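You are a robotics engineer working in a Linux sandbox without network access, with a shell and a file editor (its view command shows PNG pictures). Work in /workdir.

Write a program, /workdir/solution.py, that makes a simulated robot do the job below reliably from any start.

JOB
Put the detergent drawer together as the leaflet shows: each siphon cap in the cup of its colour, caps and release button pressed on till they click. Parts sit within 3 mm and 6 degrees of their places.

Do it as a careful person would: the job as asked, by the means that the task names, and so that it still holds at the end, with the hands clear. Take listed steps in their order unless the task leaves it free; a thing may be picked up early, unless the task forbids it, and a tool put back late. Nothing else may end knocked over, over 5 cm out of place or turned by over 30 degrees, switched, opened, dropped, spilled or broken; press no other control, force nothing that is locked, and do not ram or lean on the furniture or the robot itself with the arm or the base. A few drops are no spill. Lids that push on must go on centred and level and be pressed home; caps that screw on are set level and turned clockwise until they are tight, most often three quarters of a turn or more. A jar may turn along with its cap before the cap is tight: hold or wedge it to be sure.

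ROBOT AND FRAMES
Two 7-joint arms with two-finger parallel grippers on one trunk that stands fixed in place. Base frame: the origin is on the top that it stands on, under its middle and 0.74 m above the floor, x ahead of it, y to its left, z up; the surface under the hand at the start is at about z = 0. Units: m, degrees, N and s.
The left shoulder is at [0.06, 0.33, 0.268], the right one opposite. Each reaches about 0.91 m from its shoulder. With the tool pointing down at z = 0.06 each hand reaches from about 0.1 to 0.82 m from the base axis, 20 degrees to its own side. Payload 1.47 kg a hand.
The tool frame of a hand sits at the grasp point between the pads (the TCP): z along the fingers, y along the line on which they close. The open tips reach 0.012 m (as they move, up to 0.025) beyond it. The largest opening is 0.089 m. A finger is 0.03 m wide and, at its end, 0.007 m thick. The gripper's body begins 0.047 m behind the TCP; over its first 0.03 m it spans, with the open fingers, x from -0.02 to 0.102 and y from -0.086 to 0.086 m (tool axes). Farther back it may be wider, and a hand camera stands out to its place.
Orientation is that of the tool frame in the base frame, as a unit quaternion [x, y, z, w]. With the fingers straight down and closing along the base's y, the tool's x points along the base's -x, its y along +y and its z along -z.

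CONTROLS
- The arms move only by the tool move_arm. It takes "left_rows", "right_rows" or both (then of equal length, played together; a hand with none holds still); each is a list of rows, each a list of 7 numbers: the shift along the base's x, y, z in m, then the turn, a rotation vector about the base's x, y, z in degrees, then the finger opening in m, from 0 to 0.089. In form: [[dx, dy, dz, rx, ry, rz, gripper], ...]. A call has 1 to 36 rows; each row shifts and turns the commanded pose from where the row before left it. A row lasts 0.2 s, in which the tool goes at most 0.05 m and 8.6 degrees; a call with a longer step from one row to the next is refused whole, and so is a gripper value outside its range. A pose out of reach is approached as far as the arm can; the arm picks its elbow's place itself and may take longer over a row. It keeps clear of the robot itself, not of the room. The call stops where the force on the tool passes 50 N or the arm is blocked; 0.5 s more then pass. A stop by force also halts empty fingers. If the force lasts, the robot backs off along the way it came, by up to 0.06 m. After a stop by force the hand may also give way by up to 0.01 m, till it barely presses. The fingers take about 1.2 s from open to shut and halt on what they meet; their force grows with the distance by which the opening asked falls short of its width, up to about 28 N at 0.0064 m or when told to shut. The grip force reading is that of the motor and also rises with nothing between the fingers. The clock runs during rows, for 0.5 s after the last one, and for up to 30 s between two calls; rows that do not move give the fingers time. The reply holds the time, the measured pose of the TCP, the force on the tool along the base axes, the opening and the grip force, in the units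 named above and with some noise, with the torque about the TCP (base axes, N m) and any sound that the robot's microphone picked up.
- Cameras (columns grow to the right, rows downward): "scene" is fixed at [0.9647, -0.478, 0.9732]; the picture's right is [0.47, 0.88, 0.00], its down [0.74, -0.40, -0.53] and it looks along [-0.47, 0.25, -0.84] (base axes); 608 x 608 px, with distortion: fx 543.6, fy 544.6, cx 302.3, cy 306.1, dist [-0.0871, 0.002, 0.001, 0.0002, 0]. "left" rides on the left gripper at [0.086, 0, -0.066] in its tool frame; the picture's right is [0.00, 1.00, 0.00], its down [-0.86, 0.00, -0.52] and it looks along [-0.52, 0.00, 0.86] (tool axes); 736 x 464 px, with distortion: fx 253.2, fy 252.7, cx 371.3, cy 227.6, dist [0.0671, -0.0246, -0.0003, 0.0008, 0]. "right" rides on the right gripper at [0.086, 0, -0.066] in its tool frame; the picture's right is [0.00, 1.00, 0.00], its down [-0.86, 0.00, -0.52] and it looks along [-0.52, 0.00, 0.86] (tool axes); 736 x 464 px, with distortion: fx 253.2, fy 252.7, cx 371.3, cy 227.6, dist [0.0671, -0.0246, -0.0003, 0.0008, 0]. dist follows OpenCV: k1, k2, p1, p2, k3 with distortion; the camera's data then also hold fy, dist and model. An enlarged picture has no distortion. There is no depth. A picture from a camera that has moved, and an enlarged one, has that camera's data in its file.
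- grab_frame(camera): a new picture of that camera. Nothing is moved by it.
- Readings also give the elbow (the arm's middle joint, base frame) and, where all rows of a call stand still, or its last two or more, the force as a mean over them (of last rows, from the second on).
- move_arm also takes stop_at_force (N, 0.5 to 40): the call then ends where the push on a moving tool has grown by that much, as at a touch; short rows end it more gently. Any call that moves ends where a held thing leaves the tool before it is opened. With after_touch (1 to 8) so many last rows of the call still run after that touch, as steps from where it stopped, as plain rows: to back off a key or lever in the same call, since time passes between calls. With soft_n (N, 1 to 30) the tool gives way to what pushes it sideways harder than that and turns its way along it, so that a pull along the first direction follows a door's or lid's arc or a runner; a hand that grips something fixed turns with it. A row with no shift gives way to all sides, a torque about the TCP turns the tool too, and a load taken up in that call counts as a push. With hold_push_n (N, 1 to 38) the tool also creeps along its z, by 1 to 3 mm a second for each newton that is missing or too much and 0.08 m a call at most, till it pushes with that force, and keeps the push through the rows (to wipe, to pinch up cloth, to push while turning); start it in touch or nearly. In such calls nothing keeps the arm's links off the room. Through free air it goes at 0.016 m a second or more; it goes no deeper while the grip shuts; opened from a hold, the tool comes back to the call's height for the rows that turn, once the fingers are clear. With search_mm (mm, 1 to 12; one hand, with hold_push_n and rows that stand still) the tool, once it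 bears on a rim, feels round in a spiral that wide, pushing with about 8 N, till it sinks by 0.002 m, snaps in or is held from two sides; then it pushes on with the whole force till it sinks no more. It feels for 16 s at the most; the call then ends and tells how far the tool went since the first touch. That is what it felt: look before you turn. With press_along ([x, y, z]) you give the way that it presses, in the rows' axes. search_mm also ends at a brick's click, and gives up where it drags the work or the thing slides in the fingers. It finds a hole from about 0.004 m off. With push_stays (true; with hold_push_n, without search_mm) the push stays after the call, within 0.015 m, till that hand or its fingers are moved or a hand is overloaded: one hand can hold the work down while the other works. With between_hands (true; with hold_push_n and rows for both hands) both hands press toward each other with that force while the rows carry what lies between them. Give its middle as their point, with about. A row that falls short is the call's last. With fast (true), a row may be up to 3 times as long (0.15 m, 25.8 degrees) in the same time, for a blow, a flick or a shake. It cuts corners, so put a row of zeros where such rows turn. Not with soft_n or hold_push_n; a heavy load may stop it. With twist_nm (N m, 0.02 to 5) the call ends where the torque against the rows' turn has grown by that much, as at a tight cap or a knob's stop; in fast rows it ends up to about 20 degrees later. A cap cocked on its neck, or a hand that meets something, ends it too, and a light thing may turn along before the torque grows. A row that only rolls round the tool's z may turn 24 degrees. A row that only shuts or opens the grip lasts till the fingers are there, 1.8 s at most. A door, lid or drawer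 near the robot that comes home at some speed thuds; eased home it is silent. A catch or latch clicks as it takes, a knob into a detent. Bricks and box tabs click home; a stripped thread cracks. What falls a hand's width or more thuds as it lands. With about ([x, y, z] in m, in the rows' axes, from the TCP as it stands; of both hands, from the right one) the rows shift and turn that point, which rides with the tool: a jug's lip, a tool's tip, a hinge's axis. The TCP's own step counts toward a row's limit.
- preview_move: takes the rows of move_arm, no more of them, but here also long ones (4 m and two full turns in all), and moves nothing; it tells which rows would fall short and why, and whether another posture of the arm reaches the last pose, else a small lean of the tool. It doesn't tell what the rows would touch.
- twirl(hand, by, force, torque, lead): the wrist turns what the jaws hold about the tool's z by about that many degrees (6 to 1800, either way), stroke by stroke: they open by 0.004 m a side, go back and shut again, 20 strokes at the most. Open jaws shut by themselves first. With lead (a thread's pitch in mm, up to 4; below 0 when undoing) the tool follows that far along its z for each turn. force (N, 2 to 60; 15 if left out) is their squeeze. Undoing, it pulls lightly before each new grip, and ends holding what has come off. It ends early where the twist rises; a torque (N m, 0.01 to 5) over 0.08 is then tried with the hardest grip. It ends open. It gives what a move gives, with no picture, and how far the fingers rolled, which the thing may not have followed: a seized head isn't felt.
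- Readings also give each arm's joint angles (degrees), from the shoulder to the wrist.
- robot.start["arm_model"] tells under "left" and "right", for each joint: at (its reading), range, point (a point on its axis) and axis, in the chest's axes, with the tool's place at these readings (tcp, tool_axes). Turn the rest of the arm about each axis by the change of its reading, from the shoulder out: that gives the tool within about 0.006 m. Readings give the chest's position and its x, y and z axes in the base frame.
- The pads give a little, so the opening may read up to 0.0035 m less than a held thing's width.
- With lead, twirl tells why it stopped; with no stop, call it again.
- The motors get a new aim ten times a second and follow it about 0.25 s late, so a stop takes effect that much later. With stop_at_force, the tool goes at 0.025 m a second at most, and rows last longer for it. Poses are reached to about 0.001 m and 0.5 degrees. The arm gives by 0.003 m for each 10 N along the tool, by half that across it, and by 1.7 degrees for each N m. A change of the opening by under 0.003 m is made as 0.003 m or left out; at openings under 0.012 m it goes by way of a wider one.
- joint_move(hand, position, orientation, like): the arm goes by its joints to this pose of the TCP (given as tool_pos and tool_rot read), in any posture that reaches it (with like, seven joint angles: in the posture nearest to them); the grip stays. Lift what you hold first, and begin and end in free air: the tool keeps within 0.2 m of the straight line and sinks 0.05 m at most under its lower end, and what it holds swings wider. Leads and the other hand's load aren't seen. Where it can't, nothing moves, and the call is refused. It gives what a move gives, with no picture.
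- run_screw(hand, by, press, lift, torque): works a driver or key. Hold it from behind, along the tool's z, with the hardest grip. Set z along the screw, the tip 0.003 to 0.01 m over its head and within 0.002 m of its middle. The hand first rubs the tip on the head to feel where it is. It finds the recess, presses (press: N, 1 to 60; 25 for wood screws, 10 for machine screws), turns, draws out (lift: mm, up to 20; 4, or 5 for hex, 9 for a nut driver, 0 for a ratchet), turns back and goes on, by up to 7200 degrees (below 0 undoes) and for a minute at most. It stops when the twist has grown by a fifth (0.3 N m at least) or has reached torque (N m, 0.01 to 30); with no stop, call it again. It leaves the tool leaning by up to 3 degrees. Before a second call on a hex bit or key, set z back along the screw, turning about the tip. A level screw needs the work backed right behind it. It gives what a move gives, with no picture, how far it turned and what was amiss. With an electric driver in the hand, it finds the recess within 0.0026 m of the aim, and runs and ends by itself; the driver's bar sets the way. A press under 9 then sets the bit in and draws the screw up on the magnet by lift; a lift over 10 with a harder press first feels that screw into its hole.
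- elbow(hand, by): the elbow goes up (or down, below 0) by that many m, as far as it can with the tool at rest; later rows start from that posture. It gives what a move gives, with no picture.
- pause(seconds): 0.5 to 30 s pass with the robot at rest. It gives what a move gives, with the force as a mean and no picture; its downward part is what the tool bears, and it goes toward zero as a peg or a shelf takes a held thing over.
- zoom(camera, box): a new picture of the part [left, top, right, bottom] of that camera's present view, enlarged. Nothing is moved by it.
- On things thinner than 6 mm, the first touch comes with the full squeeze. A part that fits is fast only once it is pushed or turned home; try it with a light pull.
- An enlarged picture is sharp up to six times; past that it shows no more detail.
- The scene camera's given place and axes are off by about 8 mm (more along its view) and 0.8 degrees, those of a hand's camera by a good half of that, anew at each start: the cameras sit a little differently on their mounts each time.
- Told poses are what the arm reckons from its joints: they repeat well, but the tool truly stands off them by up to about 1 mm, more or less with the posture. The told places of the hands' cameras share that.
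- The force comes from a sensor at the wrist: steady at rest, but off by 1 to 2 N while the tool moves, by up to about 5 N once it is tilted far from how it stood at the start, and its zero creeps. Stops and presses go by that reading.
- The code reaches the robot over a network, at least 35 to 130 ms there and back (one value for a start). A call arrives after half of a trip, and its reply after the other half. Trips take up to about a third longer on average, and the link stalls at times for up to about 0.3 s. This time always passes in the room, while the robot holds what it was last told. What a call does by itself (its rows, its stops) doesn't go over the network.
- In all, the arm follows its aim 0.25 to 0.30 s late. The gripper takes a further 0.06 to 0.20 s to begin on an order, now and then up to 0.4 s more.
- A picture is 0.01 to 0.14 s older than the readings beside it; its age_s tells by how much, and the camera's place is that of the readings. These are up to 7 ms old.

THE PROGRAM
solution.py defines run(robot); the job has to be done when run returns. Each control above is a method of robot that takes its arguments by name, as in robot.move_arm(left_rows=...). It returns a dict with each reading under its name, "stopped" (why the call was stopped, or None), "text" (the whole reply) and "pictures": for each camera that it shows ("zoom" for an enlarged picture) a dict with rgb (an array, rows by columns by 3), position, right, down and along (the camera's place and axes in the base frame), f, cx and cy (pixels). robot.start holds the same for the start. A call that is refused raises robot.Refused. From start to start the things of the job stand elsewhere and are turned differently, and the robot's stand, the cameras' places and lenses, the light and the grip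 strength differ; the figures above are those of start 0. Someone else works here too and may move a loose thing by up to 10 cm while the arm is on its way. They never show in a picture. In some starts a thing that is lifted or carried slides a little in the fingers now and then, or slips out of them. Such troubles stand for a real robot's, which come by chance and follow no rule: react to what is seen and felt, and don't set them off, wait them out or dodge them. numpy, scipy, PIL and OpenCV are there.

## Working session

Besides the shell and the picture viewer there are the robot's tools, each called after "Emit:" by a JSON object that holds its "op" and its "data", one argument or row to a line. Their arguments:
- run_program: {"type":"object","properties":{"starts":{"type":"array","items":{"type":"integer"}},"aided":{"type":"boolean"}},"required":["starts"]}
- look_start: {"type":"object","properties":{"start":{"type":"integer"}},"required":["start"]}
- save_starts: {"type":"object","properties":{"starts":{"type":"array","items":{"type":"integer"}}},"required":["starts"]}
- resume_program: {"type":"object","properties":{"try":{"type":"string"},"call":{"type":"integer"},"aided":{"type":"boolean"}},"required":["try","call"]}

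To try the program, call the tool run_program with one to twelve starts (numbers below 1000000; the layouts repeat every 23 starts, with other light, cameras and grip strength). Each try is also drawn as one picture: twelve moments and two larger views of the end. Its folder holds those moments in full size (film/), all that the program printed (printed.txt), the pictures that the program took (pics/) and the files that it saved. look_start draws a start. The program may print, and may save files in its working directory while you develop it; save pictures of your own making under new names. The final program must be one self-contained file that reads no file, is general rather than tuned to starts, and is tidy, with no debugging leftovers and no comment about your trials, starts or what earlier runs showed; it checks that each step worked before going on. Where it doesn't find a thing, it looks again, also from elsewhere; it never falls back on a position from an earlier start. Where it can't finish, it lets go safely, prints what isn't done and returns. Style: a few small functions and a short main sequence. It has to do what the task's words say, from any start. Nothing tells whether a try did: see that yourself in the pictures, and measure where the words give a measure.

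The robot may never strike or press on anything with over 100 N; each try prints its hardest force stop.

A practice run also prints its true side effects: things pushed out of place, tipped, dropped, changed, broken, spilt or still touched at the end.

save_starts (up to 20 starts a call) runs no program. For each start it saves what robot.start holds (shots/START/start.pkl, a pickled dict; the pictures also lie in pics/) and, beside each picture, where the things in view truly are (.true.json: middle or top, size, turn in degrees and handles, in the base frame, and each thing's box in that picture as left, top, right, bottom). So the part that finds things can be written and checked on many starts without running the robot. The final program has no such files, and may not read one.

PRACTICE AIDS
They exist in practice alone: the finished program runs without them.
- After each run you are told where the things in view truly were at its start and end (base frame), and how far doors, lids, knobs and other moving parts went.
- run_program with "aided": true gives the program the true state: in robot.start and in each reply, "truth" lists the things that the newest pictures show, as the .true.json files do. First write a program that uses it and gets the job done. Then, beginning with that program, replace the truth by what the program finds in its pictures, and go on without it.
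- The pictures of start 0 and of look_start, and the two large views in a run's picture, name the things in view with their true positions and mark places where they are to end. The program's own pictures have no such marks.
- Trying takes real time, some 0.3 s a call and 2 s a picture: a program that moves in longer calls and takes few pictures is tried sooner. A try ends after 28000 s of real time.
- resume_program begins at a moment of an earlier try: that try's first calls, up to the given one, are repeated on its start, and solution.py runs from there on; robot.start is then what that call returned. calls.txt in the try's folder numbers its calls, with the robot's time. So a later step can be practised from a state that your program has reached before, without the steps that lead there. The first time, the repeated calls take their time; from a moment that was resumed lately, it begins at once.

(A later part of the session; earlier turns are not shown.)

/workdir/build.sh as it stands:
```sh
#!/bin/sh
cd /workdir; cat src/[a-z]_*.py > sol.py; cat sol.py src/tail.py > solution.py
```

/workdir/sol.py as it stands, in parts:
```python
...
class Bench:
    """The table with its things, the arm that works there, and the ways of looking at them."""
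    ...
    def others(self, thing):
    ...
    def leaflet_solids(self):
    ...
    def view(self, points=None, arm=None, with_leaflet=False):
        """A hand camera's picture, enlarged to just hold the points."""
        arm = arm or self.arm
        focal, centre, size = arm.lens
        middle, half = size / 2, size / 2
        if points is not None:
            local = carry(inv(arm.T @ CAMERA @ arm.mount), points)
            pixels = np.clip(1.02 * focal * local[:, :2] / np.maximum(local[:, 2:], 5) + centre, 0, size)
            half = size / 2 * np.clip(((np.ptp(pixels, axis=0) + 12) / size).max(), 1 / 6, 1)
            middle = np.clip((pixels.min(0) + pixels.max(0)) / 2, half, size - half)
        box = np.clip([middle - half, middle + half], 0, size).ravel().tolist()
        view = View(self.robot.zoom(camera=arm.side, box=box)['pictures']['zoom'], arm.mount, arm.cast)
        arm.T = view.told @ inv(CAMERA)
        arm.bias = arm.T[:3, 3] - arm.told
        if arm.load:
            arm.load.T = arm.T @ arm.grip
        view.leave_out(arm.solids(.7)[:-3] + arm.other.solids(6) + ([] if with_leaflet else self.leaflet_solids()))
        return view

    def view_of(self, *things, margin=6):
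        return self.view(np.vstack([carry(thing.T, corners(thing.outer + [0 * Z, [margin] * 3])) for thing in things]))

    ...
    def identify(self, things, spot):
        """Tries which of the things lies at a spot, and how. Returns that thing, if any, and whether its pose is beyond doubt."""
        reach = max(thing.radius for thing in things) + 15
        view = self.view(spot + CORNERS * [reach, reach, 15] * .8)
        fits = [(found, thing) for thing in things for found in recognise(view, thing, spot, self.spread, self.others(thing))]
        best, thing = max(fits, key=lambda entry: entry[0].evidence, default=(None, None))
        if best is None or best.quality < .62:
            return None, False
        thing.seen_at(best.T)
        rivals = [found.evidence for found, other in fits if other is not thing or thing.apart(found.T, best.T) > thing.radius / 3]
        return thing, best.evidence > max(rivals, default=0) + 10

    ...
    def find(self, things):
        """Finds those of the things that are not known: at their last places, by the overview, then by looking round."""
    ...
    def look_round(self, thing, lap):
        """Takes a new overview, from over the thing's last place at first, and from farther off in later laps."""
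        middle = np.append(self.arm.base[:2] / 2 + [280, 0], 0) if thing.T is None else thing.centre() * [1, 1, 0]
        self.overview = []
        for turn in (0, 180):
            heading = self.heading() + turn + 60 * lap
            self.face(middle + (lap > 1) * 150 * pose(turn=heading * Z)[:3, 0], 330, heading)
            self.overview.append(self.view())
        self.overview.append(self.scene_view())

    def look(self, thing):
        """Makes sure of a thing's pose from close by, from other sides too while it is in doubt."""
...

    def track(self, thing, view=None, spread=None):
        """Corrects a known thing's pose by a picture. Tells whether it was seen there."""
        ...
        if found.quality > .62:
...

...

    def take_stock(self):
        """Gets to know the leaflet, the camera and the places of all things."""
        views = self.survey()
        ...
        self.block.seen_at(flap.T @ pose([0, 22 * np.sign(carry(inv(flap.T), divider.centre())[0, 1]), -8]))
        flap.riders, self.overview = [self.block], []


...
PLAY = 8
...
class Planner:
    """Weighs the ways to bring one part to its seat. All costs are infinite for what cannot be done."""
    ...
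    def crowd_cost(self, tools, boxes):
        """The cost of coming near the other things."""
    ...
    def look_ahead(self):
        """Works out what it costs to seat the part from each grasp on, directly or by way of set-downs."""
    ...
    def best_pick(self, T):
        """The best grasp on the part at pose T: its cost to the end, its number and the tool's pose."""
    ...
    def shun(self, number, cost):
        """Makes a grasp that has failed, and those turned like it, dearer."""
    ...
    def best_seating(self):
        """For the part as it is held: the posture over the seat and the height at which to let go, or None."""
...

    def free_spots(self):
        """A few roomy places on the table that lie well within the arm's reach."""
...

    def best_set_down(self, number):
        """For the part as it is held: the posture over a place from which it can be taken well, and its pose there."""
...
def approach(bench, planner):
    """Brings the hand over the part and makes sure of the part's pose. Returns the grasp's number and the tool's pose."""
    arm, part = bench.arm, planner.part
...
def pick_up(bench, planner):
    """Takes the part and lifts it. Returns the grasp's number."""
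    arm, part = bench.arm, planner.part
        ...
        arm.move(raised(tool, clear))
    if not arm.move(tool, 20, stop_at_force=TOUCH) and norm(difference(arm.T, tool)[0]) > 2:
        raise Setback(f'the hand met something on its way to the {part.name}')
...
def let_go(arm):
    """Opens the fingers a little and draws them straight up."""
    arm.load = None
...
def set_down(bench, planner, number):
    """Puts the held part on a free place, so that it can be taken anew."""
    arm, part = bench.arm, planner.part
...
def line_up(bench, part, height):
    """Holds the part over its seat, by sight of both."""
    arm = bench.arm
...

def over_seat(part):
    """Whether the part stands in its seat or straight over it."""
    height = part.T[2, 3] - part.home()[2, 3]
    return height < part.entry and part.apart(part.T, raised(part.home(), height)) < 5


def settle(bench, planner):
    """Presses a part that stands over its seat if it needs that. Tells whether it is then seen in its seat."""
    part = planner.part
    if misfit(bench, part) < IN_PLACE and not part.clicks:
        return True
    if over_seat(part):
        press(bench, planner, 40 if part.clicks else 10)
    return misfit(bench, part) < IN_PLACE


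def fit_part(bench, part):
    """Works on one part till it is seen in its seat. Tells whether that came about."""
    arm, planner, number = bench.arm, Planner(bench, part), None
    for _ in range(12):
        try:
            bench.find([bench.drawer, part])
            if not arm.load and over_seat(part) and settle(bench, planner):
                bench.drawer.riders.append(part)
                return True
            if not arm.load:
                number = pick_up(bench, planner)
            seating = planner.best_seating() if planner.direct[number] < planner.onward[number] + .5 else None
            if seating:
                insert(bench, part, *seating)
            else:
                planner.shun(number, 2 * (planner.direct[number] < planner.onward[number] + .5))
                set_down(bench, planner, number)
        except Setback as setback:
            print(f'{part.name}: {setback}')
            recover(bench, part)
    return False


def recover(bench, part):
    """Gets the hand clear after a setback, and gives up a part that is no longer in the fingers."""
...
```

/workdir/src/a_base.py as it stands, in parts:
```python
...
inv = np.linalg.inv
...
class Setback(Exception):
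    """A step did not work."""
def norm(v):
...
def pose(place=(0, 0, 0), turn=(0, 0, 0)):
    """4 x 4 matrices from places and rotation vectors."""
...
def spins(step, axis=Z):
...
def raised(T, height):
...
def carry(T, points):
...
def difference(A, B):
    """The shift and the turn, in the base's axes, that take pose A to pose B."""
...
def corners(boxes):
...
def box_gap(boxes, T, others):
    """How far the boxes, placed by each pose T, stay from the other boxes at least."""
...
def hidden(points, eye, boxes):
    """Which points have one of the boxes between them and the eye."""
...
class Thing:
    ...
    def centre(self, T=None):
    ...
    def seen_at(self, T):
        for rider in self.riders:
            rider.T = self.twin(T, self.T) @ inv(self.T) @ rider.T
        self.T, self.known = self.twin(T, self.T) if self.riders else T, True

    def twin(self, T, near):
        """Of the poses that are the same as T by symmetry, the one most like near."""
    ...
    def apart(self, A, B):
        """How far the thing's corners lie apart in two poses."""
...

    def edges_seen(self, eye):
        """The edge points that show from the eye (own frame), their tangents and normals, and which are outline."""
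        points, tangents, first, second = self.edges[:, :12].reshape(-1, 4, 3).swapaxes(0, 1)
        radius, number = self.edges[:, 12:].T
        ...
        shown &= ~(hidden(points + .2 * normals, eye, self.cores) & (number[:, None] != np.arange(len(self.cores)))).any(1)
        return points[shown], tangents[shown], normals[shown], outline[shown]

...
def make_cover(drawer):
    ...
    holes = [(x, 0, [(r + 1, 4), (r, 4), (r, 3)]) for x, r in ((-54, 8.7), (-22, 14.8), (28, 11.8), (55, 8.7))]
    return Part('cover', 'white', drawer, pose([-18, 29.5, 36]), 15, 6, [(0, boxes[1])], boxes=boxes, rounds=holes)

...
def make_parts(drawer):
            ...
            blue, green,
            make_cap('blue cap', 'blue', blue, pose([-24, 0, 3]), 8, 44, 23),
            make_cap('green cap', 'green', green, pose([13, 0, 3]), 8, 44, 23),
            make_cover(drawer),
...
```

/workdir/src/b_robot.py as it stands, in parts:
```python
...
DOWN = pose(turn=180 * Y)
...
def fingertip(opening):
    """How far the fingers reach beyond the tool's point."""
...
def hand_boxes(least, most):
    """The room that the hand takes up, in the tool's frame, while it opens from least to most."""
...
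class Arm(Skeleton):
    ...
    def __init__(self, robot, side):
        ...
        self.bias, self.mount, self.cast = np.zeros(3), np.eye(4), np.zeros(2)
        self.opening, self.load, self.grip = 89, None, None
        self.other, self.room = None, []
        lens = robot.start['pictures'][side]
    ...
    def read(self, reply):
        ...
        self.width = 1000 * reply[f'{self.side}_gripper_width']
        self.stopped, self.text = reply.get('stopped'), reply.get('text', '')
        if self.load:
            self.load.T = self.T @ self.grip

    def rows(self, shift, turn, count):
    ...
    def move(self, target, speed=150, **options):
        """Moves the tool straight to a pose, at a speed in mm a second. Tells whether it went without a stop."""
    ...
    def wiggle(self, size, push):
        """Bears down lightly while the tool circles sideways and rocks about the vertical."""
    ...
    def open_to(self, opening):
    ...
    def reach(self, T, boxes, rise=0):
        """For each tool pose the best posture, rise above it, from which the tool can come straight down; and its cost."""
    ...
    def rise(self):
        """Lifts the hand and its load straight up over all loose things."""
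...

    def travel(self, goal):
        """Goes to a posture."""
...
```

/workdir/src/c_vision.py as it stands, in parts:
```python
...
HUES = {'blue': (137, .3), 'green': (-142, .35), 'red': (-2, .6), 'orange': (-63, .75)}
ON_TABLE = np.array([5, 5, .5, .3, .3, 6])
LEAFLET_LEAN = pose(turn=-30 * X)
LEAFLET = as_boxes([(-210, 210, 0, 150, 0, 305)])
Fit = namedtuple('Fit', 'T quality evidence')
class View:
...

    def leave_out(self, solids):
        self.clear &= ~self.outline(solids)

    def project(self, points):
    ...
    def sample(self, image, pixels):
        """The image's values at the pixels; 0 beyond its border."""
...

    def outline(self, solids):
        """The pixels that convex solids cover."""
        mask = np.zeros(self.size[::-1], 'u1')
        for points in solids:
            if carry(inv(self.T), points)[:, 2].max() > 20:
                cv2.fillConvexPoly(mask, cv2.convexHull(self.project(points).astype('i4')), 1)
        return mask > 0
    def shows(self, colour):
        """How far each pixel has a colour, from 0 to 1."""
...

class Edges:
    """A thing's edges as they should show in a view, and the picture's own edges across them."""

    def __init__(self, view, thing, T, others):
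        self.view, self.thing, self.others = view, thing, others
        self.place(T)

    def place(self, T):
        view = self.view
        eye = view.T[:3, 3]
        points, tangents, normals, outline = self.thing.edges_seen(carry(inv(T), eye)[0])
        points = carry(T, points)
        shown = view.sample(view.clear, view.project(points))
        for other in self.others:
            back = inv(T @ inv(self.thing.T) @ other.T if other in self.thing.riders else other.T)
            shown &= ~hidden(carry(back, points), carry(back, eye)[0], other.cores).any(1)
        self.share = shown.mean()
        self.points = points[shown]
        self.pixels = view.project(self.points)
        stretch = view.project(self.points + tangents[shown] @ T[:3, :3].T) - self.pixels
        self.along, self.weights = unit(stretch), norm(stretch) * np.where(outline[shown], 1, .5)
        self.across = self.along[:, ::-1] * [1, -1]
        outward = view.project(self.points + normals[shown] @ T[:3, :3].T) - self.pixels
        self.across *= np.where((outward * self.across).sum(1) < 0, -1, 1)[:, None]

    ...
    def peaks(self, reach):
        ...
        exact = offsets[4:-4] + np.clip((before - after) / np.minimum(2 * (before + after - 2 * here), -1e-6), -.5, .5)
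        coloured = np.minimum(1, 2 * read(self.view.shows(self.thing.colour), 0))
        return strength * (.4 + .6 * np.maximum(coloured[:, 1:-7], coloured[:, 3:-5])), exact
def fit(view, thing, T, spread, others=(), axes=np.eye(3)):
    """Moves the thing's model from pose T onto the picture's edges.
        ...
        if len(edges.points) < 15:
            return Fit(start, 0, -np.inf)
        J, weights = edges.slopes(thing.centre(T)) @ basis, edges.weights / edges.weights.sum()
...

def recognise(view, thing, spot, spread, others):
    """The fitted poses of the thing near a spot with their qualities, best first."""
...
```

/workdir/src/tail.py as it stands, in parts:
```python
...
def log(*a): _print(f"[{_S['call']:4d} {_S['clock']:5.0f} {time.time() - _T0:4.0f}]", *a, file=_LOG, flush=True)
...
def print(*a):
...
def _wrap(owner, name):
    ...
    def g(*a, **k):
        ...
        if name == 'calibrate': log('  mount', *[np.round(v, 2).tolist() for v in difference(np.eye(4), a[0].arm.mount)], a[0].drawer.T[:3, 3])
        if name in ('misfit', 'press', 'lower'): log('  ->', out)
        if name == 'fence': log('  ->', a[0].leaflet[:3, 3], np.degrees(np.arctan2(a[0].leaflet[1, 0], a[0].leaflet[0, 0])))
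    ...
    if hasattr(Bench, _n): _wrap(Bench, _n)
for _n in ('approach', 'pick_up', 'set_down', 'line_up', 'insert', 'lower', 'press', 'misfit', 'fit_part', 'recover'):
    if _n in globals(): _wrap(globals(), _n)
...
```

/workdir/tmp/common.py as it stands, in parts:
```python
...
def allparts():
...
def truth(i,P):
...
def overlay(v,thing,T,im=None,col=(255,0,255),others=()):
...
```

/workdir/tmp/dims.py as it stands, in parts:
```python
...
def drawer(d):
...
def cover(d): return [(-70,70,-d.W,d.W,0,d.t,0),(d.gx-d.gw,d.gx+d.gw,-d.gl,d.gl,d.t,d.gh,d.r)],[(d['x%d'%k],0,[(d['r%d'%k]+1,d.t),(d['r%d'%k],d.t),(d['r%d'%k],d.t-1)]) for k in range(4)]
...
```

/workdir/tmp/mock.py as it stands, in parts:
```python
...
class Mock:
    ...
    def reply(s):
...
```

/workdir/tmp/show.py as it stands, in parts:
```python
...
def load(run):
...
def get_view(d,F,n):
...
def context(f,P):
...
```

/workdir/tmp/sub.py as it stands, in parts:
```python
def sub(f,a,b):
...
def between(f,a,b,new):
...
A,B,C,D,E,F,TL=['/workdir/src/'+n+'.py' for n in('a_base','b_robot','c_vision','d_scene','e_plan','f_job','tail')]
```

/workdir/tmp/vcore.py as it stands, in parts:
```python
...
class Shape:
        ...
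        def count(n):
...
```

```bash
cd /workdir && cat tmp/sub.py && cat tmp/common.py | head -40 && cat > tmp/e1.py <<'EOF'
from sub import *
# ---- a_base
sub(A,'''        for rider in self.riders:
            rider.T = self.twin(T, self.T) @ inv(self.T) @ rider.T
        self.T, self.known = self.twin(T, self.T) if self.riders else T, True
''','''        for rider in self.riders:
            rider.T = T @ inv(self.T) @ rider.T
        self.T, self.known = T, True
''')
between(A,'    def edges_seen(self, eye):','        points, tangents, first','''    def edges_seen(self, T, eye):
        """At pose T: the edge points that show from the eye, their tangents and normals, and which are outline."""
        eye = carry(inv(T), eye)[0]
''')
sub(A,'return points[shown], tangents[shown], normals[shown], outline[shown]','return carry(T, points[shown]), tangents[shown] @ T[:3, :3].T, normals[shown] @ T[:3, :3].T, outline[shown]')
sub(A,'pose([-24, 0, 3]), 8, 44, 23)','pose([-24, 0, 4]), 8, 44, 22)')
sub(A,'pose([13, 0, 3]), 8, 44, 23)','pose([13, 0, 4]), 8, 44, 22)')
sub(A,'pose([-18, 29.5, 36]), 15, 6','pose([-18, 29.5, 36]), 16, 6')
# ---- robot
sub(B,'''        self.opening, self.load, self.grip = 89, None, None
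''','''        self.opening, self.load, self.grip, self.held = 89, None, None, 0
''')
sub(B,'''        self.stopped, self.text = reply.get('stopped'), reply.get('text', '')
        if self.load:
            self.load.T = self.T @ self.grip
''','''        self.stopped = reply.get('stopped')
        self.clicked = any(sound in reply.get('text', '') for sound in ('click', 'snap'))
        if self.load:
            self.load.T = self.T @ self.grip
            if self.width < self.held / 2:
                self.load.known, self.load = False, None
                raise Setback('it has slipped out of the fingers')
''')
sub(B,'''    def travel(self, goal):''','''    def withdraw(self):
        """Lifts the empty hand clear, and opens it out of the camera's way."""
        self.rise()
        if self.width < 80:
            self.open_to(89)

    def travel(self, goal):''')
# ---- vision
sub(C,'''    def leave_out(self, solids):
        self.clear &= ~self.outline(solids)
''','''    def leave_out(self, solids, within=np.inf):
        self.clear &= ~self.outline(solids, within)
''')
sub(C,'''    def outline(self, solids):
        """The pixels that convex solids cover."""
        mask = np.zeros(self.size[::-1], 'u1')
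        for points in solids:
            if carry(inv(self.T), points)[:, 2].max() > 20:
''','''    def outline(self, solids, within=np.inf):
        """The pixels that are covered by those convex solids that begin within a distance."""
        mask = np.zeros(self.size[::-1], 'u1')
        for points in solids:
            depths = carry(inv(self.T), points)[:, 2]
            if depths.max() > 20 and depths.min() < within:
''')
between(C,'class Edges:','        self.along, self.weights','''class Edges:
    """The edges of a thing and its riders as they should show in a view, and the picture's own edges across them."""

    def __init__(self, view, thing, T, others):
        self.view, self.thing, self.others = view, thing, others
        self.members = [thing, *thing.riders]
        self.colour = np.max([view.shows(colour) for colour in {member.colour for member in self.members}], 0)
        self.place(T)

    def place(self, T):
        view, thing = self.view, self.thing
        eye = view.T[:3, 3]
        poses = {other: other.T for other in self.others} | {rider: T @ inv(thing.T) @ rider.T for rider in thing.riders} | {thing: T}
        seen = [member.edges_seen(poses[member], eye) for member in self.members]
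        owners = np.repeat(self.members, [len(points) for points, *_ in seen])
        points, tangents, normals, outline = map(np.concatenate, zip(*seen))
        shown = view.sample(view.clear, view.project(points))
        for other, there in poses.items():
            shown &= (owners == other) | ~hidden(carry(inv(there), points), carry(inv(there), eye)[0], other.cores).any(1)
        self.share = shown.mean()
        self.points = points[shown]
        self.pixels = view.project(self.points)
        stretch = view.project(self.points + tangents[shown]) - self.pixels
''')
sub(C,'normals[shown] @ T[:3, :3].T) - self.pixels','normals[shown]) - self.pixels')
sub(C,'read(self.view.shows(self.thing.colour), 0)','read(self.colour, 0)')
sub(C,'return Fit(start, 0, -np.inf)','return Fit(start, 0, -1000)')
sub(C,'''def recognise(view''','''def best_fit(view, thing, tries, others, axes=np.eye(3)):
    """Fits from each pair of pose and spread in turn; a later fit has to be clearly better to count."""
    best = None
    for T, spread in tries:
        found = fit(view, thing, T, spread, others, axes)
        if best is None or found.evidence > best.evidence + .1 * abs(best.evidence) + 3:
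            best = found
        if best.quality > .93:
            break
    return best


def recognise(view''')
sub(C,'''ON_TABLE = np.array([5, 5, .5, .3, .3, 6])
''','''# How far a pose may be off, in shift and turn.
UNMOVED, ON_TABLE = np.array([[.8, .8, .4, .2, .2, .5], [5, 5, .5, .3, .3, 6]])
SNUG, LOOSE, ASKEW = np.array([[.7, .7, .3, .4, .4, .7], [2, 2, 5, 4, 4, 3], [5, 5, 8, 12, 12, 8]])
GRIPPED = np.array([[1, .7, 2, 1, 2, 1], [5, 1.5, 6, 3, 10, 3], [10, 2, 10, 4, 25, 4]])
SEEN = .62
''')
# ---- scene
sub(D,'''        middle, half = size / 2, size / 2
''','''        middle, half, within = size / 2, size / 2, np.inf
''')
sub(D,'''            half = size / 2 * np.clip(((np.ptp''','''            within = local[:, 2].max()
            half = size / 2 * np.clip(((np.ptp''')
sub(D,'''([] if with_leaflet else self.leaflet_solids()))''','''([] if with_leaflet else self.leaflet_solids()), within)''')
sub(D,'''[margin] * 3])) for thing in things]))''','''[margin] * 3])) for thing in things]), with_leaflet=True)''')
sub(D,'best.quality < .62','best.quality < SEEN')
between(D,'    def track(self, thing','    def take_stock','''    def track(self, thing, spreads, view=None, axes=np.eye(3)):
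        """Corrects a known thing's pose by a picture. Tells whether it was seen there."""
        found = best_fit(view or self.view_of(thing), thing, [(thing.T, spread) for spread in spreads], self.others(thing), axes)
        if found.quality > SEEN:
            thing.seen_at(found.T)
        return found.quality > SEEN

    def track_drawer(self):
        before = self.drawer.T
        if not self.track(self.drawer, [UNMOVED, ON_TABLE * .6]) or self.drawer.apart(before, self.drawer.T) > 8:
            self.drawer.known = False
            raise Setback('the drawer is not where it was')

    def track_load(self, view=None):
        """Measures how the part sits in the fingers. Tells whether it was seen there."""
        arm = self.arm
        seen = self.track(arm.load, GRIPPED, view, arm.T[:3, :3])
        arm.grip = inv(arm.T) @ arm.load.T
        return seen

''')
sub(D,'flap.riders, self.overview = [self.block], []','self.overview = []')
EOF
cd tmp && python3 e1.py && cd .. && cat > src/f_job.py <<'EOF'


# ---------------------------------------------------------------- handling

TOUCH = 5
IN_PLACE = 3


def approach(bench, planner):
    """Brings the hand over the part and makes sure of the part's pose. Returns the grasp's number and the tool's pose."""
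    arm, part = bench.arm, planner.part
    for attempt in range(4):
        planner.look_ahead()
        cost, number, tool = planner.best_pick(part.T)
        if np.isinf(cost):
            raise Setback('no way to take it')
        width, planned = planner.grasps.width[number], part.T
        postures, cost = planner.reach(tool[None], hand_boxes(width, min(89, width + PLAY)))
        if np.isinf(cost[0]):
            planner.shun(number, 3)
            continue
        arm.travel(postures[0])
        bench.look(part)
        if part.apart(planned, part.T) < 4:
            return number, part.twin(part.T, planned) @ inv(planned) @ tool
    raise Setback('it does not stay where it was seen')


def pick_up(bench, planner):
    """Takes the part and lifts it. Returns the grasp's number."""
    arm, part = bench.arm, planner.part
    number, tool = approach(bench, planner)
    width, grip = planner.grasps.width[number], inv(planner.grasps.tool[number])
    part.T = before = tool @ grip
    planner.shun(number, .2)
    fingers = carry(tool, corners(hand_boxes(width, min(89, width + PLAY))[:2]))
    clear = carry(part.T, corners(part.outer))[:, 2].max() - fingers[:, 2].min() + 8
    arm.opening = min(89, width + PLAY)
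    arm.move(raised(tool, clear), 50)
    if not bench.track(part, [ON_TABLE * .6]) or part.apart(before, part.T) > 4:
        part.known = False
        raise Setback('it is not where it was')
    tool = part.twin(part.T, before) @ inv(grip)
    if norm(difference(arm.T, tool)[0][:2]) > 1.2 or abs(arm.width - arm.opening) > 1.5:
        arm.move(raised(tool, clear))
    part.known = False
    if not arm.move(tool, 20, stop_at_force=TOUCH) and norm(difference(arm.T, tool)[0]) > 2:
        raise Setback('the hand met something on its way down')
    arm.open_to(0)
    if not -4 < arm.width - width < 2.5 or arm.width < .6:
        raise Setback('the fingers missed it')
    arm.load, arm.grip, arm.held, part.known = part, grip, arm.width, True
    arm.rise()
    bench.track_load()
    return number


def let_go(arm):
    """Opens the fingers a little and draws them straight up."""
    arm.load = None
    arm.open_to(arm.width + PLAY)
    arm.withdraw()


def set_down(bench, planner, number):
    """Puts the held part on a free place, so that it can be taken anew."""
    arm, part = bench.arm, planner.part
    posture, target = planner.best_set_down(number)
    arm.travel(posture)
    for height in (12, 3):
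        part.known = bench.track_load()
        height = height if part.known else 40
        arm.move(raised(part.twin(target, part.T) @ inv(arm.grip), height), 80)
    arm.move(raised(arm.T, -3 - height), 4 + height / 4, stop_at_force=2)
    part.T = part.twin(target, part.T)
    let_go(arm)


def line_up(bench, part, height):
    """Holds the part over its seat, by sight of both."""
    arm = bench.arm
    for _ in range(4):
        bench.track_drawer()
        view = bench.view_of(part, *[part.host] * (part.host is not bench.drawer))
        if part.host is not bench.drawer:
            bench.track(part.host, [SNUG], view)
        if not bench.track_load(view):
            return False
        target = raised(part.twin(part.home(), part.T), height)
        off = part.apart(part.T, target)
        if off > .5:
            arm.move(target @ inv(arm.grip), 80)
        if off < 3:
            return True


def lower(arm, entry, depth):
    """Lowers the held part by feel, by depth, through a mouth that lies entry under it."""
    goal, mouth = arm.T[2, 3] - depth, arm.T[2, 3] - entry
    for size in (1, 1.5, 2, None):
        if arm.move(raised(arm.T, min(0, max(goal, mouth - 4) - arm.T[2, 3])), 7, stop_at_force=3):
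            arm.move(raised(arm.T, goal - arm.T[2, 3]), 15, stop_at_force=TOUCH)
        if arm.T[2, 3] < goal + 2.5 or not size:
            return
        arm.wiggle(size, 3)


def insert(bench, part, posture, height):
    """Lowers the held part into its seat and lets go there. Tells whether it went in."""
    arm, height = bench.arm, max(height, 6 * part.clicks)
    arm.travel(posture)
    for _ in range(3):
        if not line_up(bench, part, part.entry + 4):
            break
        above = arm.T[2, 3]
        lower(arm, 4, part.entry + 4 - height)
        bench.track_load()
        if over_seat(part, height + 4):
            let_go(arm)
            return True
        arm.move(raised(arm.T, above - arm.T[2, 3]), 40)
    return False


def press(bench, planner, forces):
    """Presses on the part's top with the shut fingertips, with ever greater forces till it clicks. Tells whether it did."""
    arm, part = bench.arm, planner.part
    tops = carry(part.T, part.boxes[:, 0] + part.boxes[:, 1] * Z)
    tools = pose(tops[tops[:, 2].argmax()] + fingertip(0) * Z) @ spins(15) @ DOWN
    boxes, depth = hand_boxes(0, 0), part.T[2, 3] - part.home()[2, 3]
    postures, cost = planner.reach(tools, boxes)
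    cost += planner.crowd_cost(raised(tools, -depth), boxes)
    if np.isinf(cost.min()):
        return False
    tool = tools[cost.argmin()]
    arm.travel(postures[cost.argmin()])
    arm.opening = 0
    arm.move(raised(tool, 5), 40)
    for force in forces:
        arm.move(raised(arm.T, tool[2, 3] - depth - 20 - arm.T[2, 3]), 8, **{'stop_at_force': force} if force <= 40 else {})
        if arm.clicked:
            break
    clicked = arm.clicked
    arm.withdraw()
    return clicked


def over_seat(part, most):
    """Whether the part stands in its seat, or straight over it by no more than most."""
    height = np.clip(part.T[2, 3] - part.home()[2, 3], 0, most)
    return part.T[2, 3] - part.home()[2, 3] < most and part.apart(part.T, raised(part.home(), height)) < 4.5


def seen_in_seat(bench, part):
    """Looks at the drawer and the part, and tells whether the part is in its seat."""
    bench.track_drawer()
    last, home = part.T, part.twin(part.home(), part.T)
    found = best_fit(bench.view_of(part, margin=12), part, [(home, SNUG), (last, LOOSE), (last, ASKEW)], bench.others(part))
    part.T, part.known = found.T, found.quality > SEEN
    if not part.known:
        raise Setback('it is not where it was put')
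    return part.apart(part.T, home) < IN_PLACE


def settle(bench, planner):
    """Presses a part that stands over its seat if it needs that. Tells whether it is then home."""
    part = planner.part
    if seen_in_seat(bench, part) and not part.clicks:
        return True
    if not over_seat(part, part.entry - 4):
        return False
    clicked = press(bench, planner, (25, 40, 50) if part.clicks else (10,))
    return seen_in_seat(bench, part) or clicked and over_seat(part, 6)


def fit_part(bench, part):
    """Works on one part till it is seen in its seat."""
    arm, planner, number = bench.arm, Planner(bench, part), None
    for _ in range(14):
        try:
            bench.find([bench.drawer] if arm.load else [bench.drawer, part])
            if not arm.load and over_seat(part, part.entry) and settle(bench, planner):
                return bench.drawer.riders.append(part)
            if not arm.load:
                number = pick_up(bench, planner)
            direct = planner.direct[number] < planner.onward[number] + .5
            seating = direct and planner.best_seating()
            if not (seating and insert(bench, part, *seating)):
                planner.shun(number, 2 * direct)
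                set_down(bench, planner, number)
        except (Setback, bench.robot.Refused) as setback:
            print(f'{part.name}: {setback}')
            recover(arm)
    raise Setback(f'the {part.name} could not be fitted')


def recover(arm):
    """Gets the hand clear after a setback."""
    with contextlib.suppress(Setback):
        if arm.load:
            return arm.rise()
    with contextlib.suppress(Setback):
        if not arm.load:
            let_go(arm)


def run(robot):
    bench = Bench(robot)
    try:
        bench.take_stock()
        for part in bench.parts:
            fit_part(bench, part)
    except (Setback, robot.Refused) as setback:
        print(f'{setback}; not done:', ', '.join(part.name for part in bench.parts if part not in bench.drawer.riders))
    bench.arm.move(raised(bench.arm.T, 80))
EOF
python3 - <<'EOF'
import sys; sys.path.insert(0,'tmp')
import os; os.chdir('tmp')
from sub import *
sub(TL,"'press', 'misfit', 'fit_part'","'press', 'seen_in_seat', 'fit_part'")
sub(TL,"if name in ('misfit', 'press', 'lower'): log('  ->', out)","if name in ('seen_in_seat', 'press', 'insert'): log('  ->', out, *([round(a[1].apart(a[1].T, a[1].home()), 1), carry(inv(a[1].home()), a[1].centre())[0] - a[1].middle] if name != 'press' else []))")
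EOF
./build.sh; grep -n "edges_seen" tmp/common.py
```

```text
def sub(f,a,b):
    s=open(f).read(); assert s.count(a)==1,(f,a,s.count(a)); open(f,'w').write(s.replace(a,b))
def between(f,a,b,new):
    s=open(f).read(); i=s.index(a); j=s.index(b,i+1) if b else len(s); open(f,'w').write(s[:i]+new+s[j:])
A,B,C,D,E,F,TL=['/workdir/src/'+n+'.py' for n in('a_base','b_robot','c_vision','d_scene','e_plan','f_job','tail')]
import sys,pickle,glob,time,os; sys.path[:0]=['/workdir','/workdir/tmp']
import sol
from sol import *; from layouts import things; from mont import mont
np.set_printoptions(precision=2,suppress=True,linewidth=200)
NAMES={'detergent drawer':'drawer','drawer divider':'divider','liquid flap':'flap','softener cup':'blue cup','bleach cup':'green cup','cup cover':'cover','drawer front':'front','blue siphon cap':'blue cap','green siphon cap':'green cap','release button':'button','leaflet':'leaflet','slotted block':'block'}
def allparts():
    d=make_drawer(); return {p.name:p for p in make_parts(d)+[d,make_block()]}
def true_pose(n,t,P):
    c=np.array(t['centre'])*1000;R=pose(turn=t['yaw']*Z)
    if n=='leaflet': return pose(c*[1,1,0])@R@pose(-98*Y)
    if n=='flap': R=R@pose(turn=90*Z)
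    if t['tilt']>45: R=R@pose(turn=180*Z)@pose(turn=90*Y)
    return pose(c)@R@pose(-P[n].middle)
def truth(i,P):
    out={}
    for k in (i%23,i%23+23,i%23+46):
        try: T=things(k)
        except FileNotFoundError: continue
        for n,t in T.items(): out[NAMES[n]]=true_pose(NAMES[n],t,P)
    if i%23==6: out['button']=true_pose('button',dict(centre=[.082,.614,.009],yaw=150,tilt=90),P)
    return out
def overlay(v,thing,T,im=None,col=(255,0,255),others=()):
    im=np.ascontiguousarray(v.rgb.astype('u1')) if im is None else im
    e=Edges(v,thing,T,others)
    for p in e.pixels: cv2.circle(im,tuple(np.int32(p*8)),6,col,-1,cv2.LINE_AA,3)
    return im
def robot_screens(read,cam=None):
    out=[];ball=unit(np.vstack([CORNERS,np.eye(3),-np.eye(3)]))*1.2
    B=[b for r,p in MAST for b in beads(r,p)]
    for h in('left','right'):
        sk=Skeleton(h);F=sk.frames(read[h+'_joint angles']);B+=list(np.c_[sk.balls(F)[0],sk.radii])
        out+=[carry(F[0,8],corners(b[None]+[[0,0,0],[3,3,3]])) for b in hand_boxes(89,89)[:None if h!=cam else -4]]
    return out+[np.array(b[:3])+(b[3]+6)*ball for b in B]
def survey(f):
    P=pickle.load(open(f,'rb'));V=[]
    for p in P: v=View(p,np.eye(4),0);v.leave_out(robot_screens(p['read'],p['cam']));v.cam=p['cam'];v.pic=p;V.append(v)
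    for c in('left','right','scene'):
        k=colour_cast([v for v in V if v.cam==c])
        for v in V:
            if v.cam==c: v.cast=k
```

```bash
cd /workdir && cat > tmp/t1.py <<'EOF'
from show import *
for run in ('018_start1','018_start14','018_start3','018_start0'):
    d,F=load(run);P=allparts();print(run)
    for f in F['fits']:
        if f['rec']: continue
        if f['name']=='drawer' and f['riders'] and len(f['riders'])>1:
            v=get_view(d,F,f['pic']);t,o=context(f,P);t0=time.time()
            a=best_fit(v,t,[(f['T0'],UNMOVED),(f['T0'],ON_TABLE*.6)],o);t1=time.time()-t0;b=fit(v,t,f['T0'],ON_TABLE*.6,o)
            tr=np.array(v.truth['drawer']['centre'])*1000
            print(' ',f['pic'],'old q%.2f'%f['out'][1],t.centre(f['out'][0])-tr,'new q%.2f'%a.quality,t.centre(a.T)-tr,'wide q%.2f'%b.quality,t.centre(b.T)-tr,'share %.2f %.1fs'%(Edges(v,t,a.T,o).share,t1))
        elif f['name'] in P and f['name']!='drawer' and abs(f['spread'][2]-4)<.01:
            v=get_view(d,F,f['pic']);t,o=context(f,P);home=t.twin(t.home(),f['T0']);s=''
            for dz in (0,-4,-8):
                h=raised(home,dz);a=best_fit(v,t,[(h,SNUG),(h,LOOSE),(h,ASKEW)],o);s+=' | q%.2f e%.0f off %.1f'%(a.quality,a.evidence,t.apart(a.T,h))
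            print('  SEAT',f['pic'],f['name'],s)
EOF
python3 tmp/t1.py
```

```text
018_start1
  SEAT 31 divider  | q0.94 e447 off 0.5 | q0.93 e443 off 4.9 | q0.93 e451 off 9.1
  SEAT 40 flap  | q0.88 e103 off 0.8 | q0.86 e92 off 2.5 | q0.92 e114 off 5.2
  SEAT 42 flap  | q0.92 e120 off 0.8 | q0.92 e114 off 2.6 | q0.89 e110 off 6.6
  SEAT 50 flap  | q0.85 e86 off 0.4 | q0.88 e93 off 4.5 | q0.86 e84 off 10.7
  SEAT 52 flap  | q0.89 e114 off 0.5 | q0.89 e116 off 3.8 | q0.91 e123 off 7.7
  56 old q0.88 [-1.21  0.31 -0.42] new q0.87 [-1.2   0.27 -0.39] wide q0.86 [-1.2   0.26 -0.37] share 0.73 0.4s
  58 old q0.88 [-1.18  0.42 -0.46] new q0.85 [-1.18  0.38 -0.42] wide q0.85 [-1.18  0.38 -0.42] share 0.67 0.3s
  60 old q0.90 [-1.1   0.57 -0.31] new q0.90 [-1.09  0.51 -0.26] wide q0.90 [-1.09  0.51 -0.28] share 0.76 0.3s
  SEAT 61 blue cup  | q0.88 e208 off 1.0 | q0.81 e222 off 5.8 | q0.79 e208 off 9.1
  65 old q0.89 [-1.46  0.3  -0.17] new q0.73 [-1.44  0.31 -0.3 ] wide q0.72 [-1.44  0.3  -0.29] share 0.34 0.3s
  67 old q0.88 [ 0.73 -1.32 -0.1 ] new q0.71 [-1.14  0.62 -0.22] wide q0.71 [-1.14  0.62 -0.21] share 0.32 0.3s
  69 old q0.90 [ 0.91 -1.67 -0.23] new q0.71 [ 0.9  -1.69 -0.34] wide q0.69 [ 0.93 -1.74 -0.29] share 0.50 0.4s
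  SEAT 70 green cup  | q0.84 e257 off 14.2 | q0.55 e41 off 13.2 | q0.70 e161 off 27.2
018_start14
  SEAT 31 divider  | q0.87 e230 off 4.3 | q0.89 e247 off 2.4 | q0.82 e237 off 9.9
  SEAT 33 divider  | q0.90 e302 off 6.2 | q0.92 e269 off 2.7 | q0.90 e307 off 8.3
018_start3
  SEAT 31 divider  | q0.91 e417 off 0.6 | q0.98 e316 off 2.5 | q0.92 e335 off 9.2
  SEAT 40 flap  | q0.79 e73 off 0.8 | q0.78 e78 off 4.3 | q0.79 e76 off 7.9
  44 old q0.78 [-1.75  0.38 -0.4 ] new q0.81 [-1.74  0.36 -0.43] wide q0.81 [-1.73  0.37 -0.38] share 0.35 0.3s
  46 old q0.76 [-2.    0.5  -0.62] new q0.77 [-2.    0.49 -0.66] wide q0.76 [-2.    0.5  -0.63] share 0.33 0.3s
  48 old q0.78 [-2.06  0.09 -0.64] new q0.78 [-2.03  0.08 -0.67] wide q0.78 [-2.03  0.07 -0.67] share 0.50 0.3s
  SEAT 49 blue cup  | q0.84 e226 off 1.0 | q0.86 e240 off 3.9 | q0.86 e244 off 7.8
  53 old q0.86 [-1.41  0.49 -0.46] new q0.79 [-1.23  0.95 -0.41] wide q0.79 [-1.4   0.45 -0.58] share 0.42 0.4s
  55 old q0.85 [-1.26  1.14 -0.48] new q0.81 [-1.5   0.49 -0.7 ] wide q0.79 [-1.42  0.7  -0.62] share 0.35 0.5s
  57 old q0.79 [-1.06  1.   -0.3 ] new q0.74 [-0.98  1.19 -0.35] wide q0.75 [-1.04  0.97 -0.4 ] share 0.58 0.5s
  SEAT 58 green cup  | q0.85 e257 off 2.6 | q0.85 e261 off 3.5 | q0.84 e262 off 7.3
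  59 old q0.81 [-1.11  0.86 -0.34] new q0.76 [-1.14  0.78 -0.54] wide q0.76 [-1.12  0.79 -0.49] share 0.52 0.4s
  SEAT 60 green cup  | q0.90 e308 off 1.1 | q0.83 e257 off 7.8 | q0.90 e321 off 7.7
  71 old q0.88 [-1.32  0.91 -0.31] new q0.76 [-1.3   0.92 -0.39] wide q0.76 [-1.29  0.93 -0.38] share 0.61 0.6s
  73 old q0.88 [-1.49  0.65 -0.24] new q0.80 [-1.44  0.83 -0.35] wide q0.80 [-1.45  0.82 -0.33] share 0.46 0.5s
  75 old q0.90 [-1.57  0.35 -0.13] new q0.72 [-1.42  0.85 -0.31] wide q0.73 [-1.44  0.82 -0.3 ] share 0.51 0.5s
  SEAT 76 blue cap  | q0.99 e143 off 1.6 | q0.98 e147 off 7.8 | q0.98 e150 off 11.7
  77 old q0.89 [-1.33  0.84  0.08] new q0.75 [-1.15  1.48 -0.01] wide q0.75 [-1.12  1.52 -0.01] share 0.47 0.6s
  SEAT 78 blue cap  | q0.99 e143 off 1.1 | q0.97 e142 off 6.3 | q0.97 e145 off 10.3
018_start0
  SEAT 31 divider  | q0.87 e374 off 1.0 | q0.91 e419 off 3.6 | q0.88 e382 off 14.6
  SEAT 40 flap  | q0.97 e118 off 0.6 | q0.90 e116 off 3.9 | q0.90 e116 off 8.0
  44 old q0.88 [-2.07  0.84 -0.29] new q0.87 [-2.    0.86 -0.34] wide q0.87 [-2.02  0.86 -0.33] share 0.62 0.3s
  46 old q0.84 [-2.12  0.8  -0.16] new q0.82 [-2.06  0.83 -0.15] wide q0.82 [-2.06  0.83 -0.16] share 0.50 0.3s
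  48 old q0.90 [-2.4  -0.01 -0.16] new q0.89 [-2.36  0.01 -0.19] wide q0.89 [-2.34  0.01 -0.19] share 0.67 0.4s
  SEAT 49 blue cup  | q0.88 e306 off 0.6 | q0.87 e308 off 5.4 | q0.86 e302 off 8.5
  53 old q0.97 [-1.55 -0.11 -0.07] new q0.89 [-1.78 -0.13 -0.32] wide q0.88 [-1.77 -0.14 -0.3 ] share 0.38 0.5s
  55 old q0.96 [-1.4  -0.17 -0.12] new q0.91 [-1.71 -0.2  -0.41] wide q0.91 [-1.71 -0.21 -0.37] share 0.36 0.4s
  57 old q0.90 [-1.44 -0.05 -0.21] new q0.90 [-1.76 -0.13 -0.45] wide q0.90 [-1.75 -0.14 -0.41] share 0.53 0.4s
  SEAT 58 green cup  | q0.93 e323 off 2.2 | q0.97 e364 off 6.4 | q0.93 e332 off 7.4
  66 old q0.95 [-0.37  0.85 -0.11] new q0.88 [-0.87  0.77 -0.38] wide q0.87 [-0.87  0.76 -0.35] share 0.38 0.4s
  68 old q0.96 [-0.29  0.38 -0.29] new q0.91 [-0.83  0.33 -0.61] wide q0.91 [-0.83  0.31 -0.56] share 0.35 0.4s
  70 old q0.90 [-1.22 -0.27 -0.16] new q0.90 [-1.51 -0.36 -0.4 ] wide q0.89 [-1.51 -0.36 -0.38] share 0.52 0.4s
  SEAT 71 green cup  | q0.92 e314 off 1.2 | q0.95 e344 off 5.7 | q0.95 e350 off 9.6
```

```bash
cd /workdir && cat > tmp/t2.py <<'EOF'
from show import *
ims=[]
for run,n in (('018_start1',69),('018_start14',31),('018_start14',33),('018_start3',58)):
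    d,F=load(run);P=allparts()
    f=[f for f in F['fits'] if f['pic']==n][0];v=get_view(d,F,n);t,o=context(f,P)
    T=f['T0'] if t.name=='drawer' else t.twin(t.home(),f['T0'])
    im=np.ascontiguousarray(v.raw.copy());overlay(v,t,T,im,(255,0,255),o)
    a=fit(v,t,T,SNUG,o);overlay(v,t,a.T,im,(0,255,255),o);print(a.quality,a.evidence,difference(T,a.T));ims.append(cv2.resize(im,(736,464)))
cv2.imwrite('tmp/v.png',np.vstack([np.hstack(ims[:2]),np.hstack(ims[2:])])[...,::-1])
EOF
python3 tmp/t2.py
```

```text
0.6825624565991655 597.6685550707018 (array([ 0.27, -0.22, -0.31]), array([ 0.28, -0.32,  0.01]))
0.666988534122174 167.25857653263685 (array([-0.12,  0.38, -0.07]), array([ 0.04,  0.24, -0.02]))
0.7492991437099132 252.8477948729704 (array([-0.08,  0.19, -0.22]), array([-0.04, -0.08,  0.03]))
0.7956192570679067 221.68386476313103 (array([ 0.42, -0.49, -0.41]), array([-0.15, -0.07, -0.25]))
```

View /workdir/tmp/v.png

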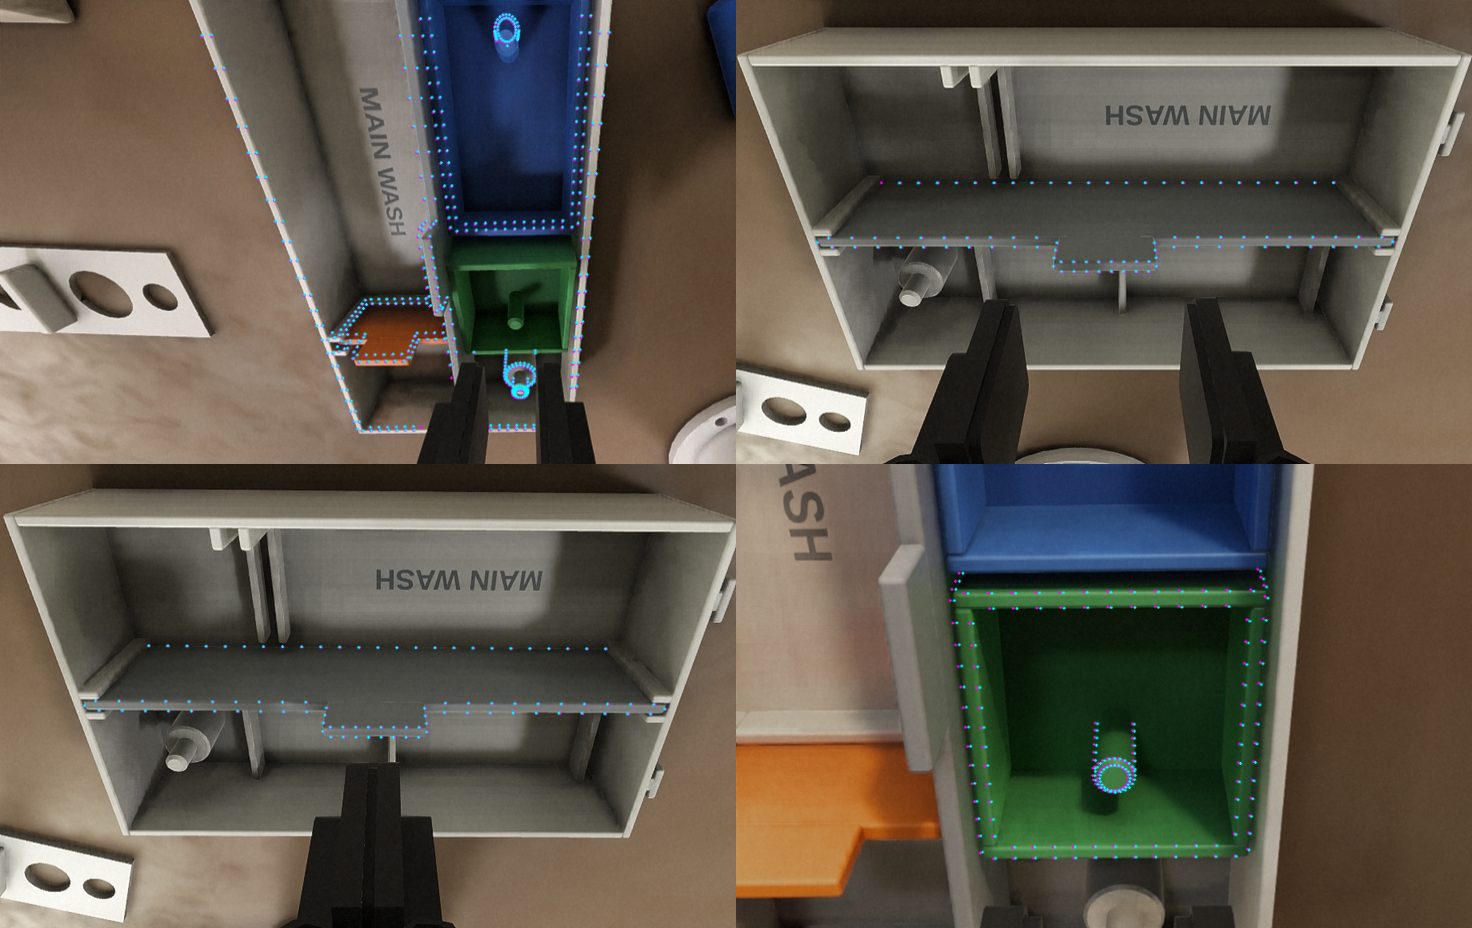

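```bash
cd /workdir/tmp && cat > e2.py <<'EOF'
from sub import *
sub(F,'''    """Lowers the held part by feel, by depth, through a mouth that lies entry under it."""''','''    """Lowers the held part by feel through a mouth that lies entry under it. Tells whether it went down by depth."""''')
sub(F,'''        if arm.T[2, 3] < goal + 2.5 or not size:
            return
''','''        if arm.T[2, 3] < goal + 2.5 or not size:
            return arm.T[2, 3] < goal + 4
''')
sub(F,'''        lower(arm, 4, part.entry + 4 - height)
        bench.track_load()
        if over_seat(part, height + 4):
''','''        down = lower(arm, 4, part.entry + 4 - height)
        bench.track_load()
        if down and over_seat(part):
''')
between(F,'def press(','def fit_part','''def over_seat(part):
    """Whether the part stands about straight in the mouth of its seat, or deeper."""
    home = part.twin(part.home(), part.T)
    shift = part.centre() - part.centre(home)
    return norm(shift[:2]) < 4 and shift[2] < part.entry and norm(difference(home, part.T)[1]) < 7


def press(bench, planner):
    """Presses the part home with the shut fingertips. Tells whether it clicked, or was felt at the right height."""
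    arm, part = bench.arm, planner.part
    tool, posture = planner.best_press()
    above = max(0, part.T[2, 3] - part.home()[2, 3]) + 6
    arm.travel(posture)
    arm.opening = 0
    arm.move(raised(tool, above), 40)
    for force in (25, 40, None) if part.clicks else (10,):
        arm.move(raised(arm.T, tool[2, 3] - 20 - arm.T[2, 3]), 8, **{'stop_at_force': force} if force else {})
        if arm.clicked:
            break
    home = arm.clicked or abs(arm.T[2, 3] - tool[2, 3]) < 2
    arm.withdraw()
    return home


def look_at_seat(bench, part):
    """Measures the drawer and a part that should be in its seat. Tells whether the part was seen."""
    bench.track_drawer()
    tries = [(part.twin(part.home(), part.T), SNUG), (part.T, LOOSE), (part.T, ASKEW)]
    found = best_fit(bench.view_of(part, margin=12), part, tries, bench.others(part))
    if found.quality > SEEN:
        part.seen_at(found.T)
    return found.quality > SEEN


def settle(bench, planner):
    """Makes sure that a part over its seat is home: by sight, and by pressing if it has to click or is in doubt."""
    part = planner.part
    seen = look_at_seat(bench, part)
    if not seen or part.clicks or part.apart(part.T, part.home()) > IN_PLACE:
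        if not (over_seat(part) and press(bench, planner)):
            part.known = seen
            return False
        part.T = part.twin(part.home(), part.T)
    bench.drawer.riders.append(part)
    return True


''')
sub(F,'''            if not arm.load and over_seat(part, part.entry) and settle(bench, planner):
                return bench.drawer.riders.append(part)
            if not arm.load:
                number = pick_up(bench, planner)
''','''            if not arm.load and over_seat(part) and settle(bench, planner):
                return
            if not arm.load:
                number = pick_up(bench, planner)
''')
sub(F,'IN_PLACE = 3','IN_PLACE = 2.5')
sub(E,'''    def free_spots(self):''','''    def best_press(self):
        """The pose of the shut hand that bears on the seated part from above, and the posture over it."""
        part, boxes = self.part, hand_boxes(0, 0)
        tops = part.boxes[:, 0] + part.boxes[:, 1] * Z
        local = (pose(tops + fingertip(0) * Z)[:, None] @ spins(30) @ DOWN).reshape(-1, 4, 4)
        tools = part.twin(part.home(), part.T) @ local
        cost = self.crowd_cost(tools, boxes) + norm(local[:, :2, 3] - part.middle[:2]) / 20 - local[:, 2, 3] / 20
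        live = np.flatnonzero(np.isfinite(cost) & (box_gap(boxes, raised(local, 2), part.boxes) > 1.5))
        postures, reach_cost = self.reach(tools[live], boxes) if len(live) else (None, [np.inf])
        if np.isinf(min(reach_cost)):
            raise Setback('no way to press it')
        best = (cost[live] + reach_cost).argmin()
        return tools[live[best]], postures[best]

    def free_spots(self):''')
sub(TL,"'press', 'seen_in_seat', 'fit_part'","'press', 'look_at_seat', 'fit_part'")
sub(TL,"('seen_in_seat', 'press', 'insert')","('look_at_seat', 'press', 'insert')")
EOF
python3 e2.py; cd ..; ./build.sh; cat tmp/p1.py | head -50
```

```text
from mock import *
for i in eval(sys.argv[1]):
    try: R,b,P=setup(i)
    except Setback as e: print("== FAIL setup",i,e);continue
    arm=b.arm;print('== layout',i,arm.side,'drawer',b.drawer.T[:2,3],'idle',b.idle.T[:3,3],b.idle.q)
    for part in b.parts:
        t0=time.process_time();c0=R.clock;j0=R.jm;log=[]
        try:
            pl=Planner(b,part)
            for k in range(5):
                number,tool=approach(b,pl);w=pl.grasps.width[number]
                arm.open_to(w+PLAY);arm.move(tool);R.hold=w;arm.open_to(0);arm.load,arm.grip=part,inv(pl.grasps.tool[number]);arm.rise()
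                log.append(f'pick w{w:.0f} lean{lean(tool)} c{pl.grasps.cost[number]:.1f} on{pl.onward[number]:.1f}')
                seating=pl.best_seating() if pl.direct[number]<pl.onward[number]+.5 else None
                if seating:
                    insert(b,part,*seating);log.append(f'seat h{seating[1]} lean{lean(arm.T)}');R.hold=0;part.T=part.twin(part.home(),part.T)
                    if part.clicks: press(b,pl,40)
                    break
                set_down(b,pl,number);R.hold=0;part.T=raised(part.T,2);log.append(f'down lean{lean(arm.T)} {part.centre()[:2].round()}')
        except Setback as e:
            log.append('FAIL '+str(e));arm.load=None;R.hold=0;part.T=part.home()
        print(f'  {part.name:10s} cpu{time.process_time()-t0:5.1f} t{R.clock-c0:4.0f} jm{R.jm-j0}',' | '.join(log))
```

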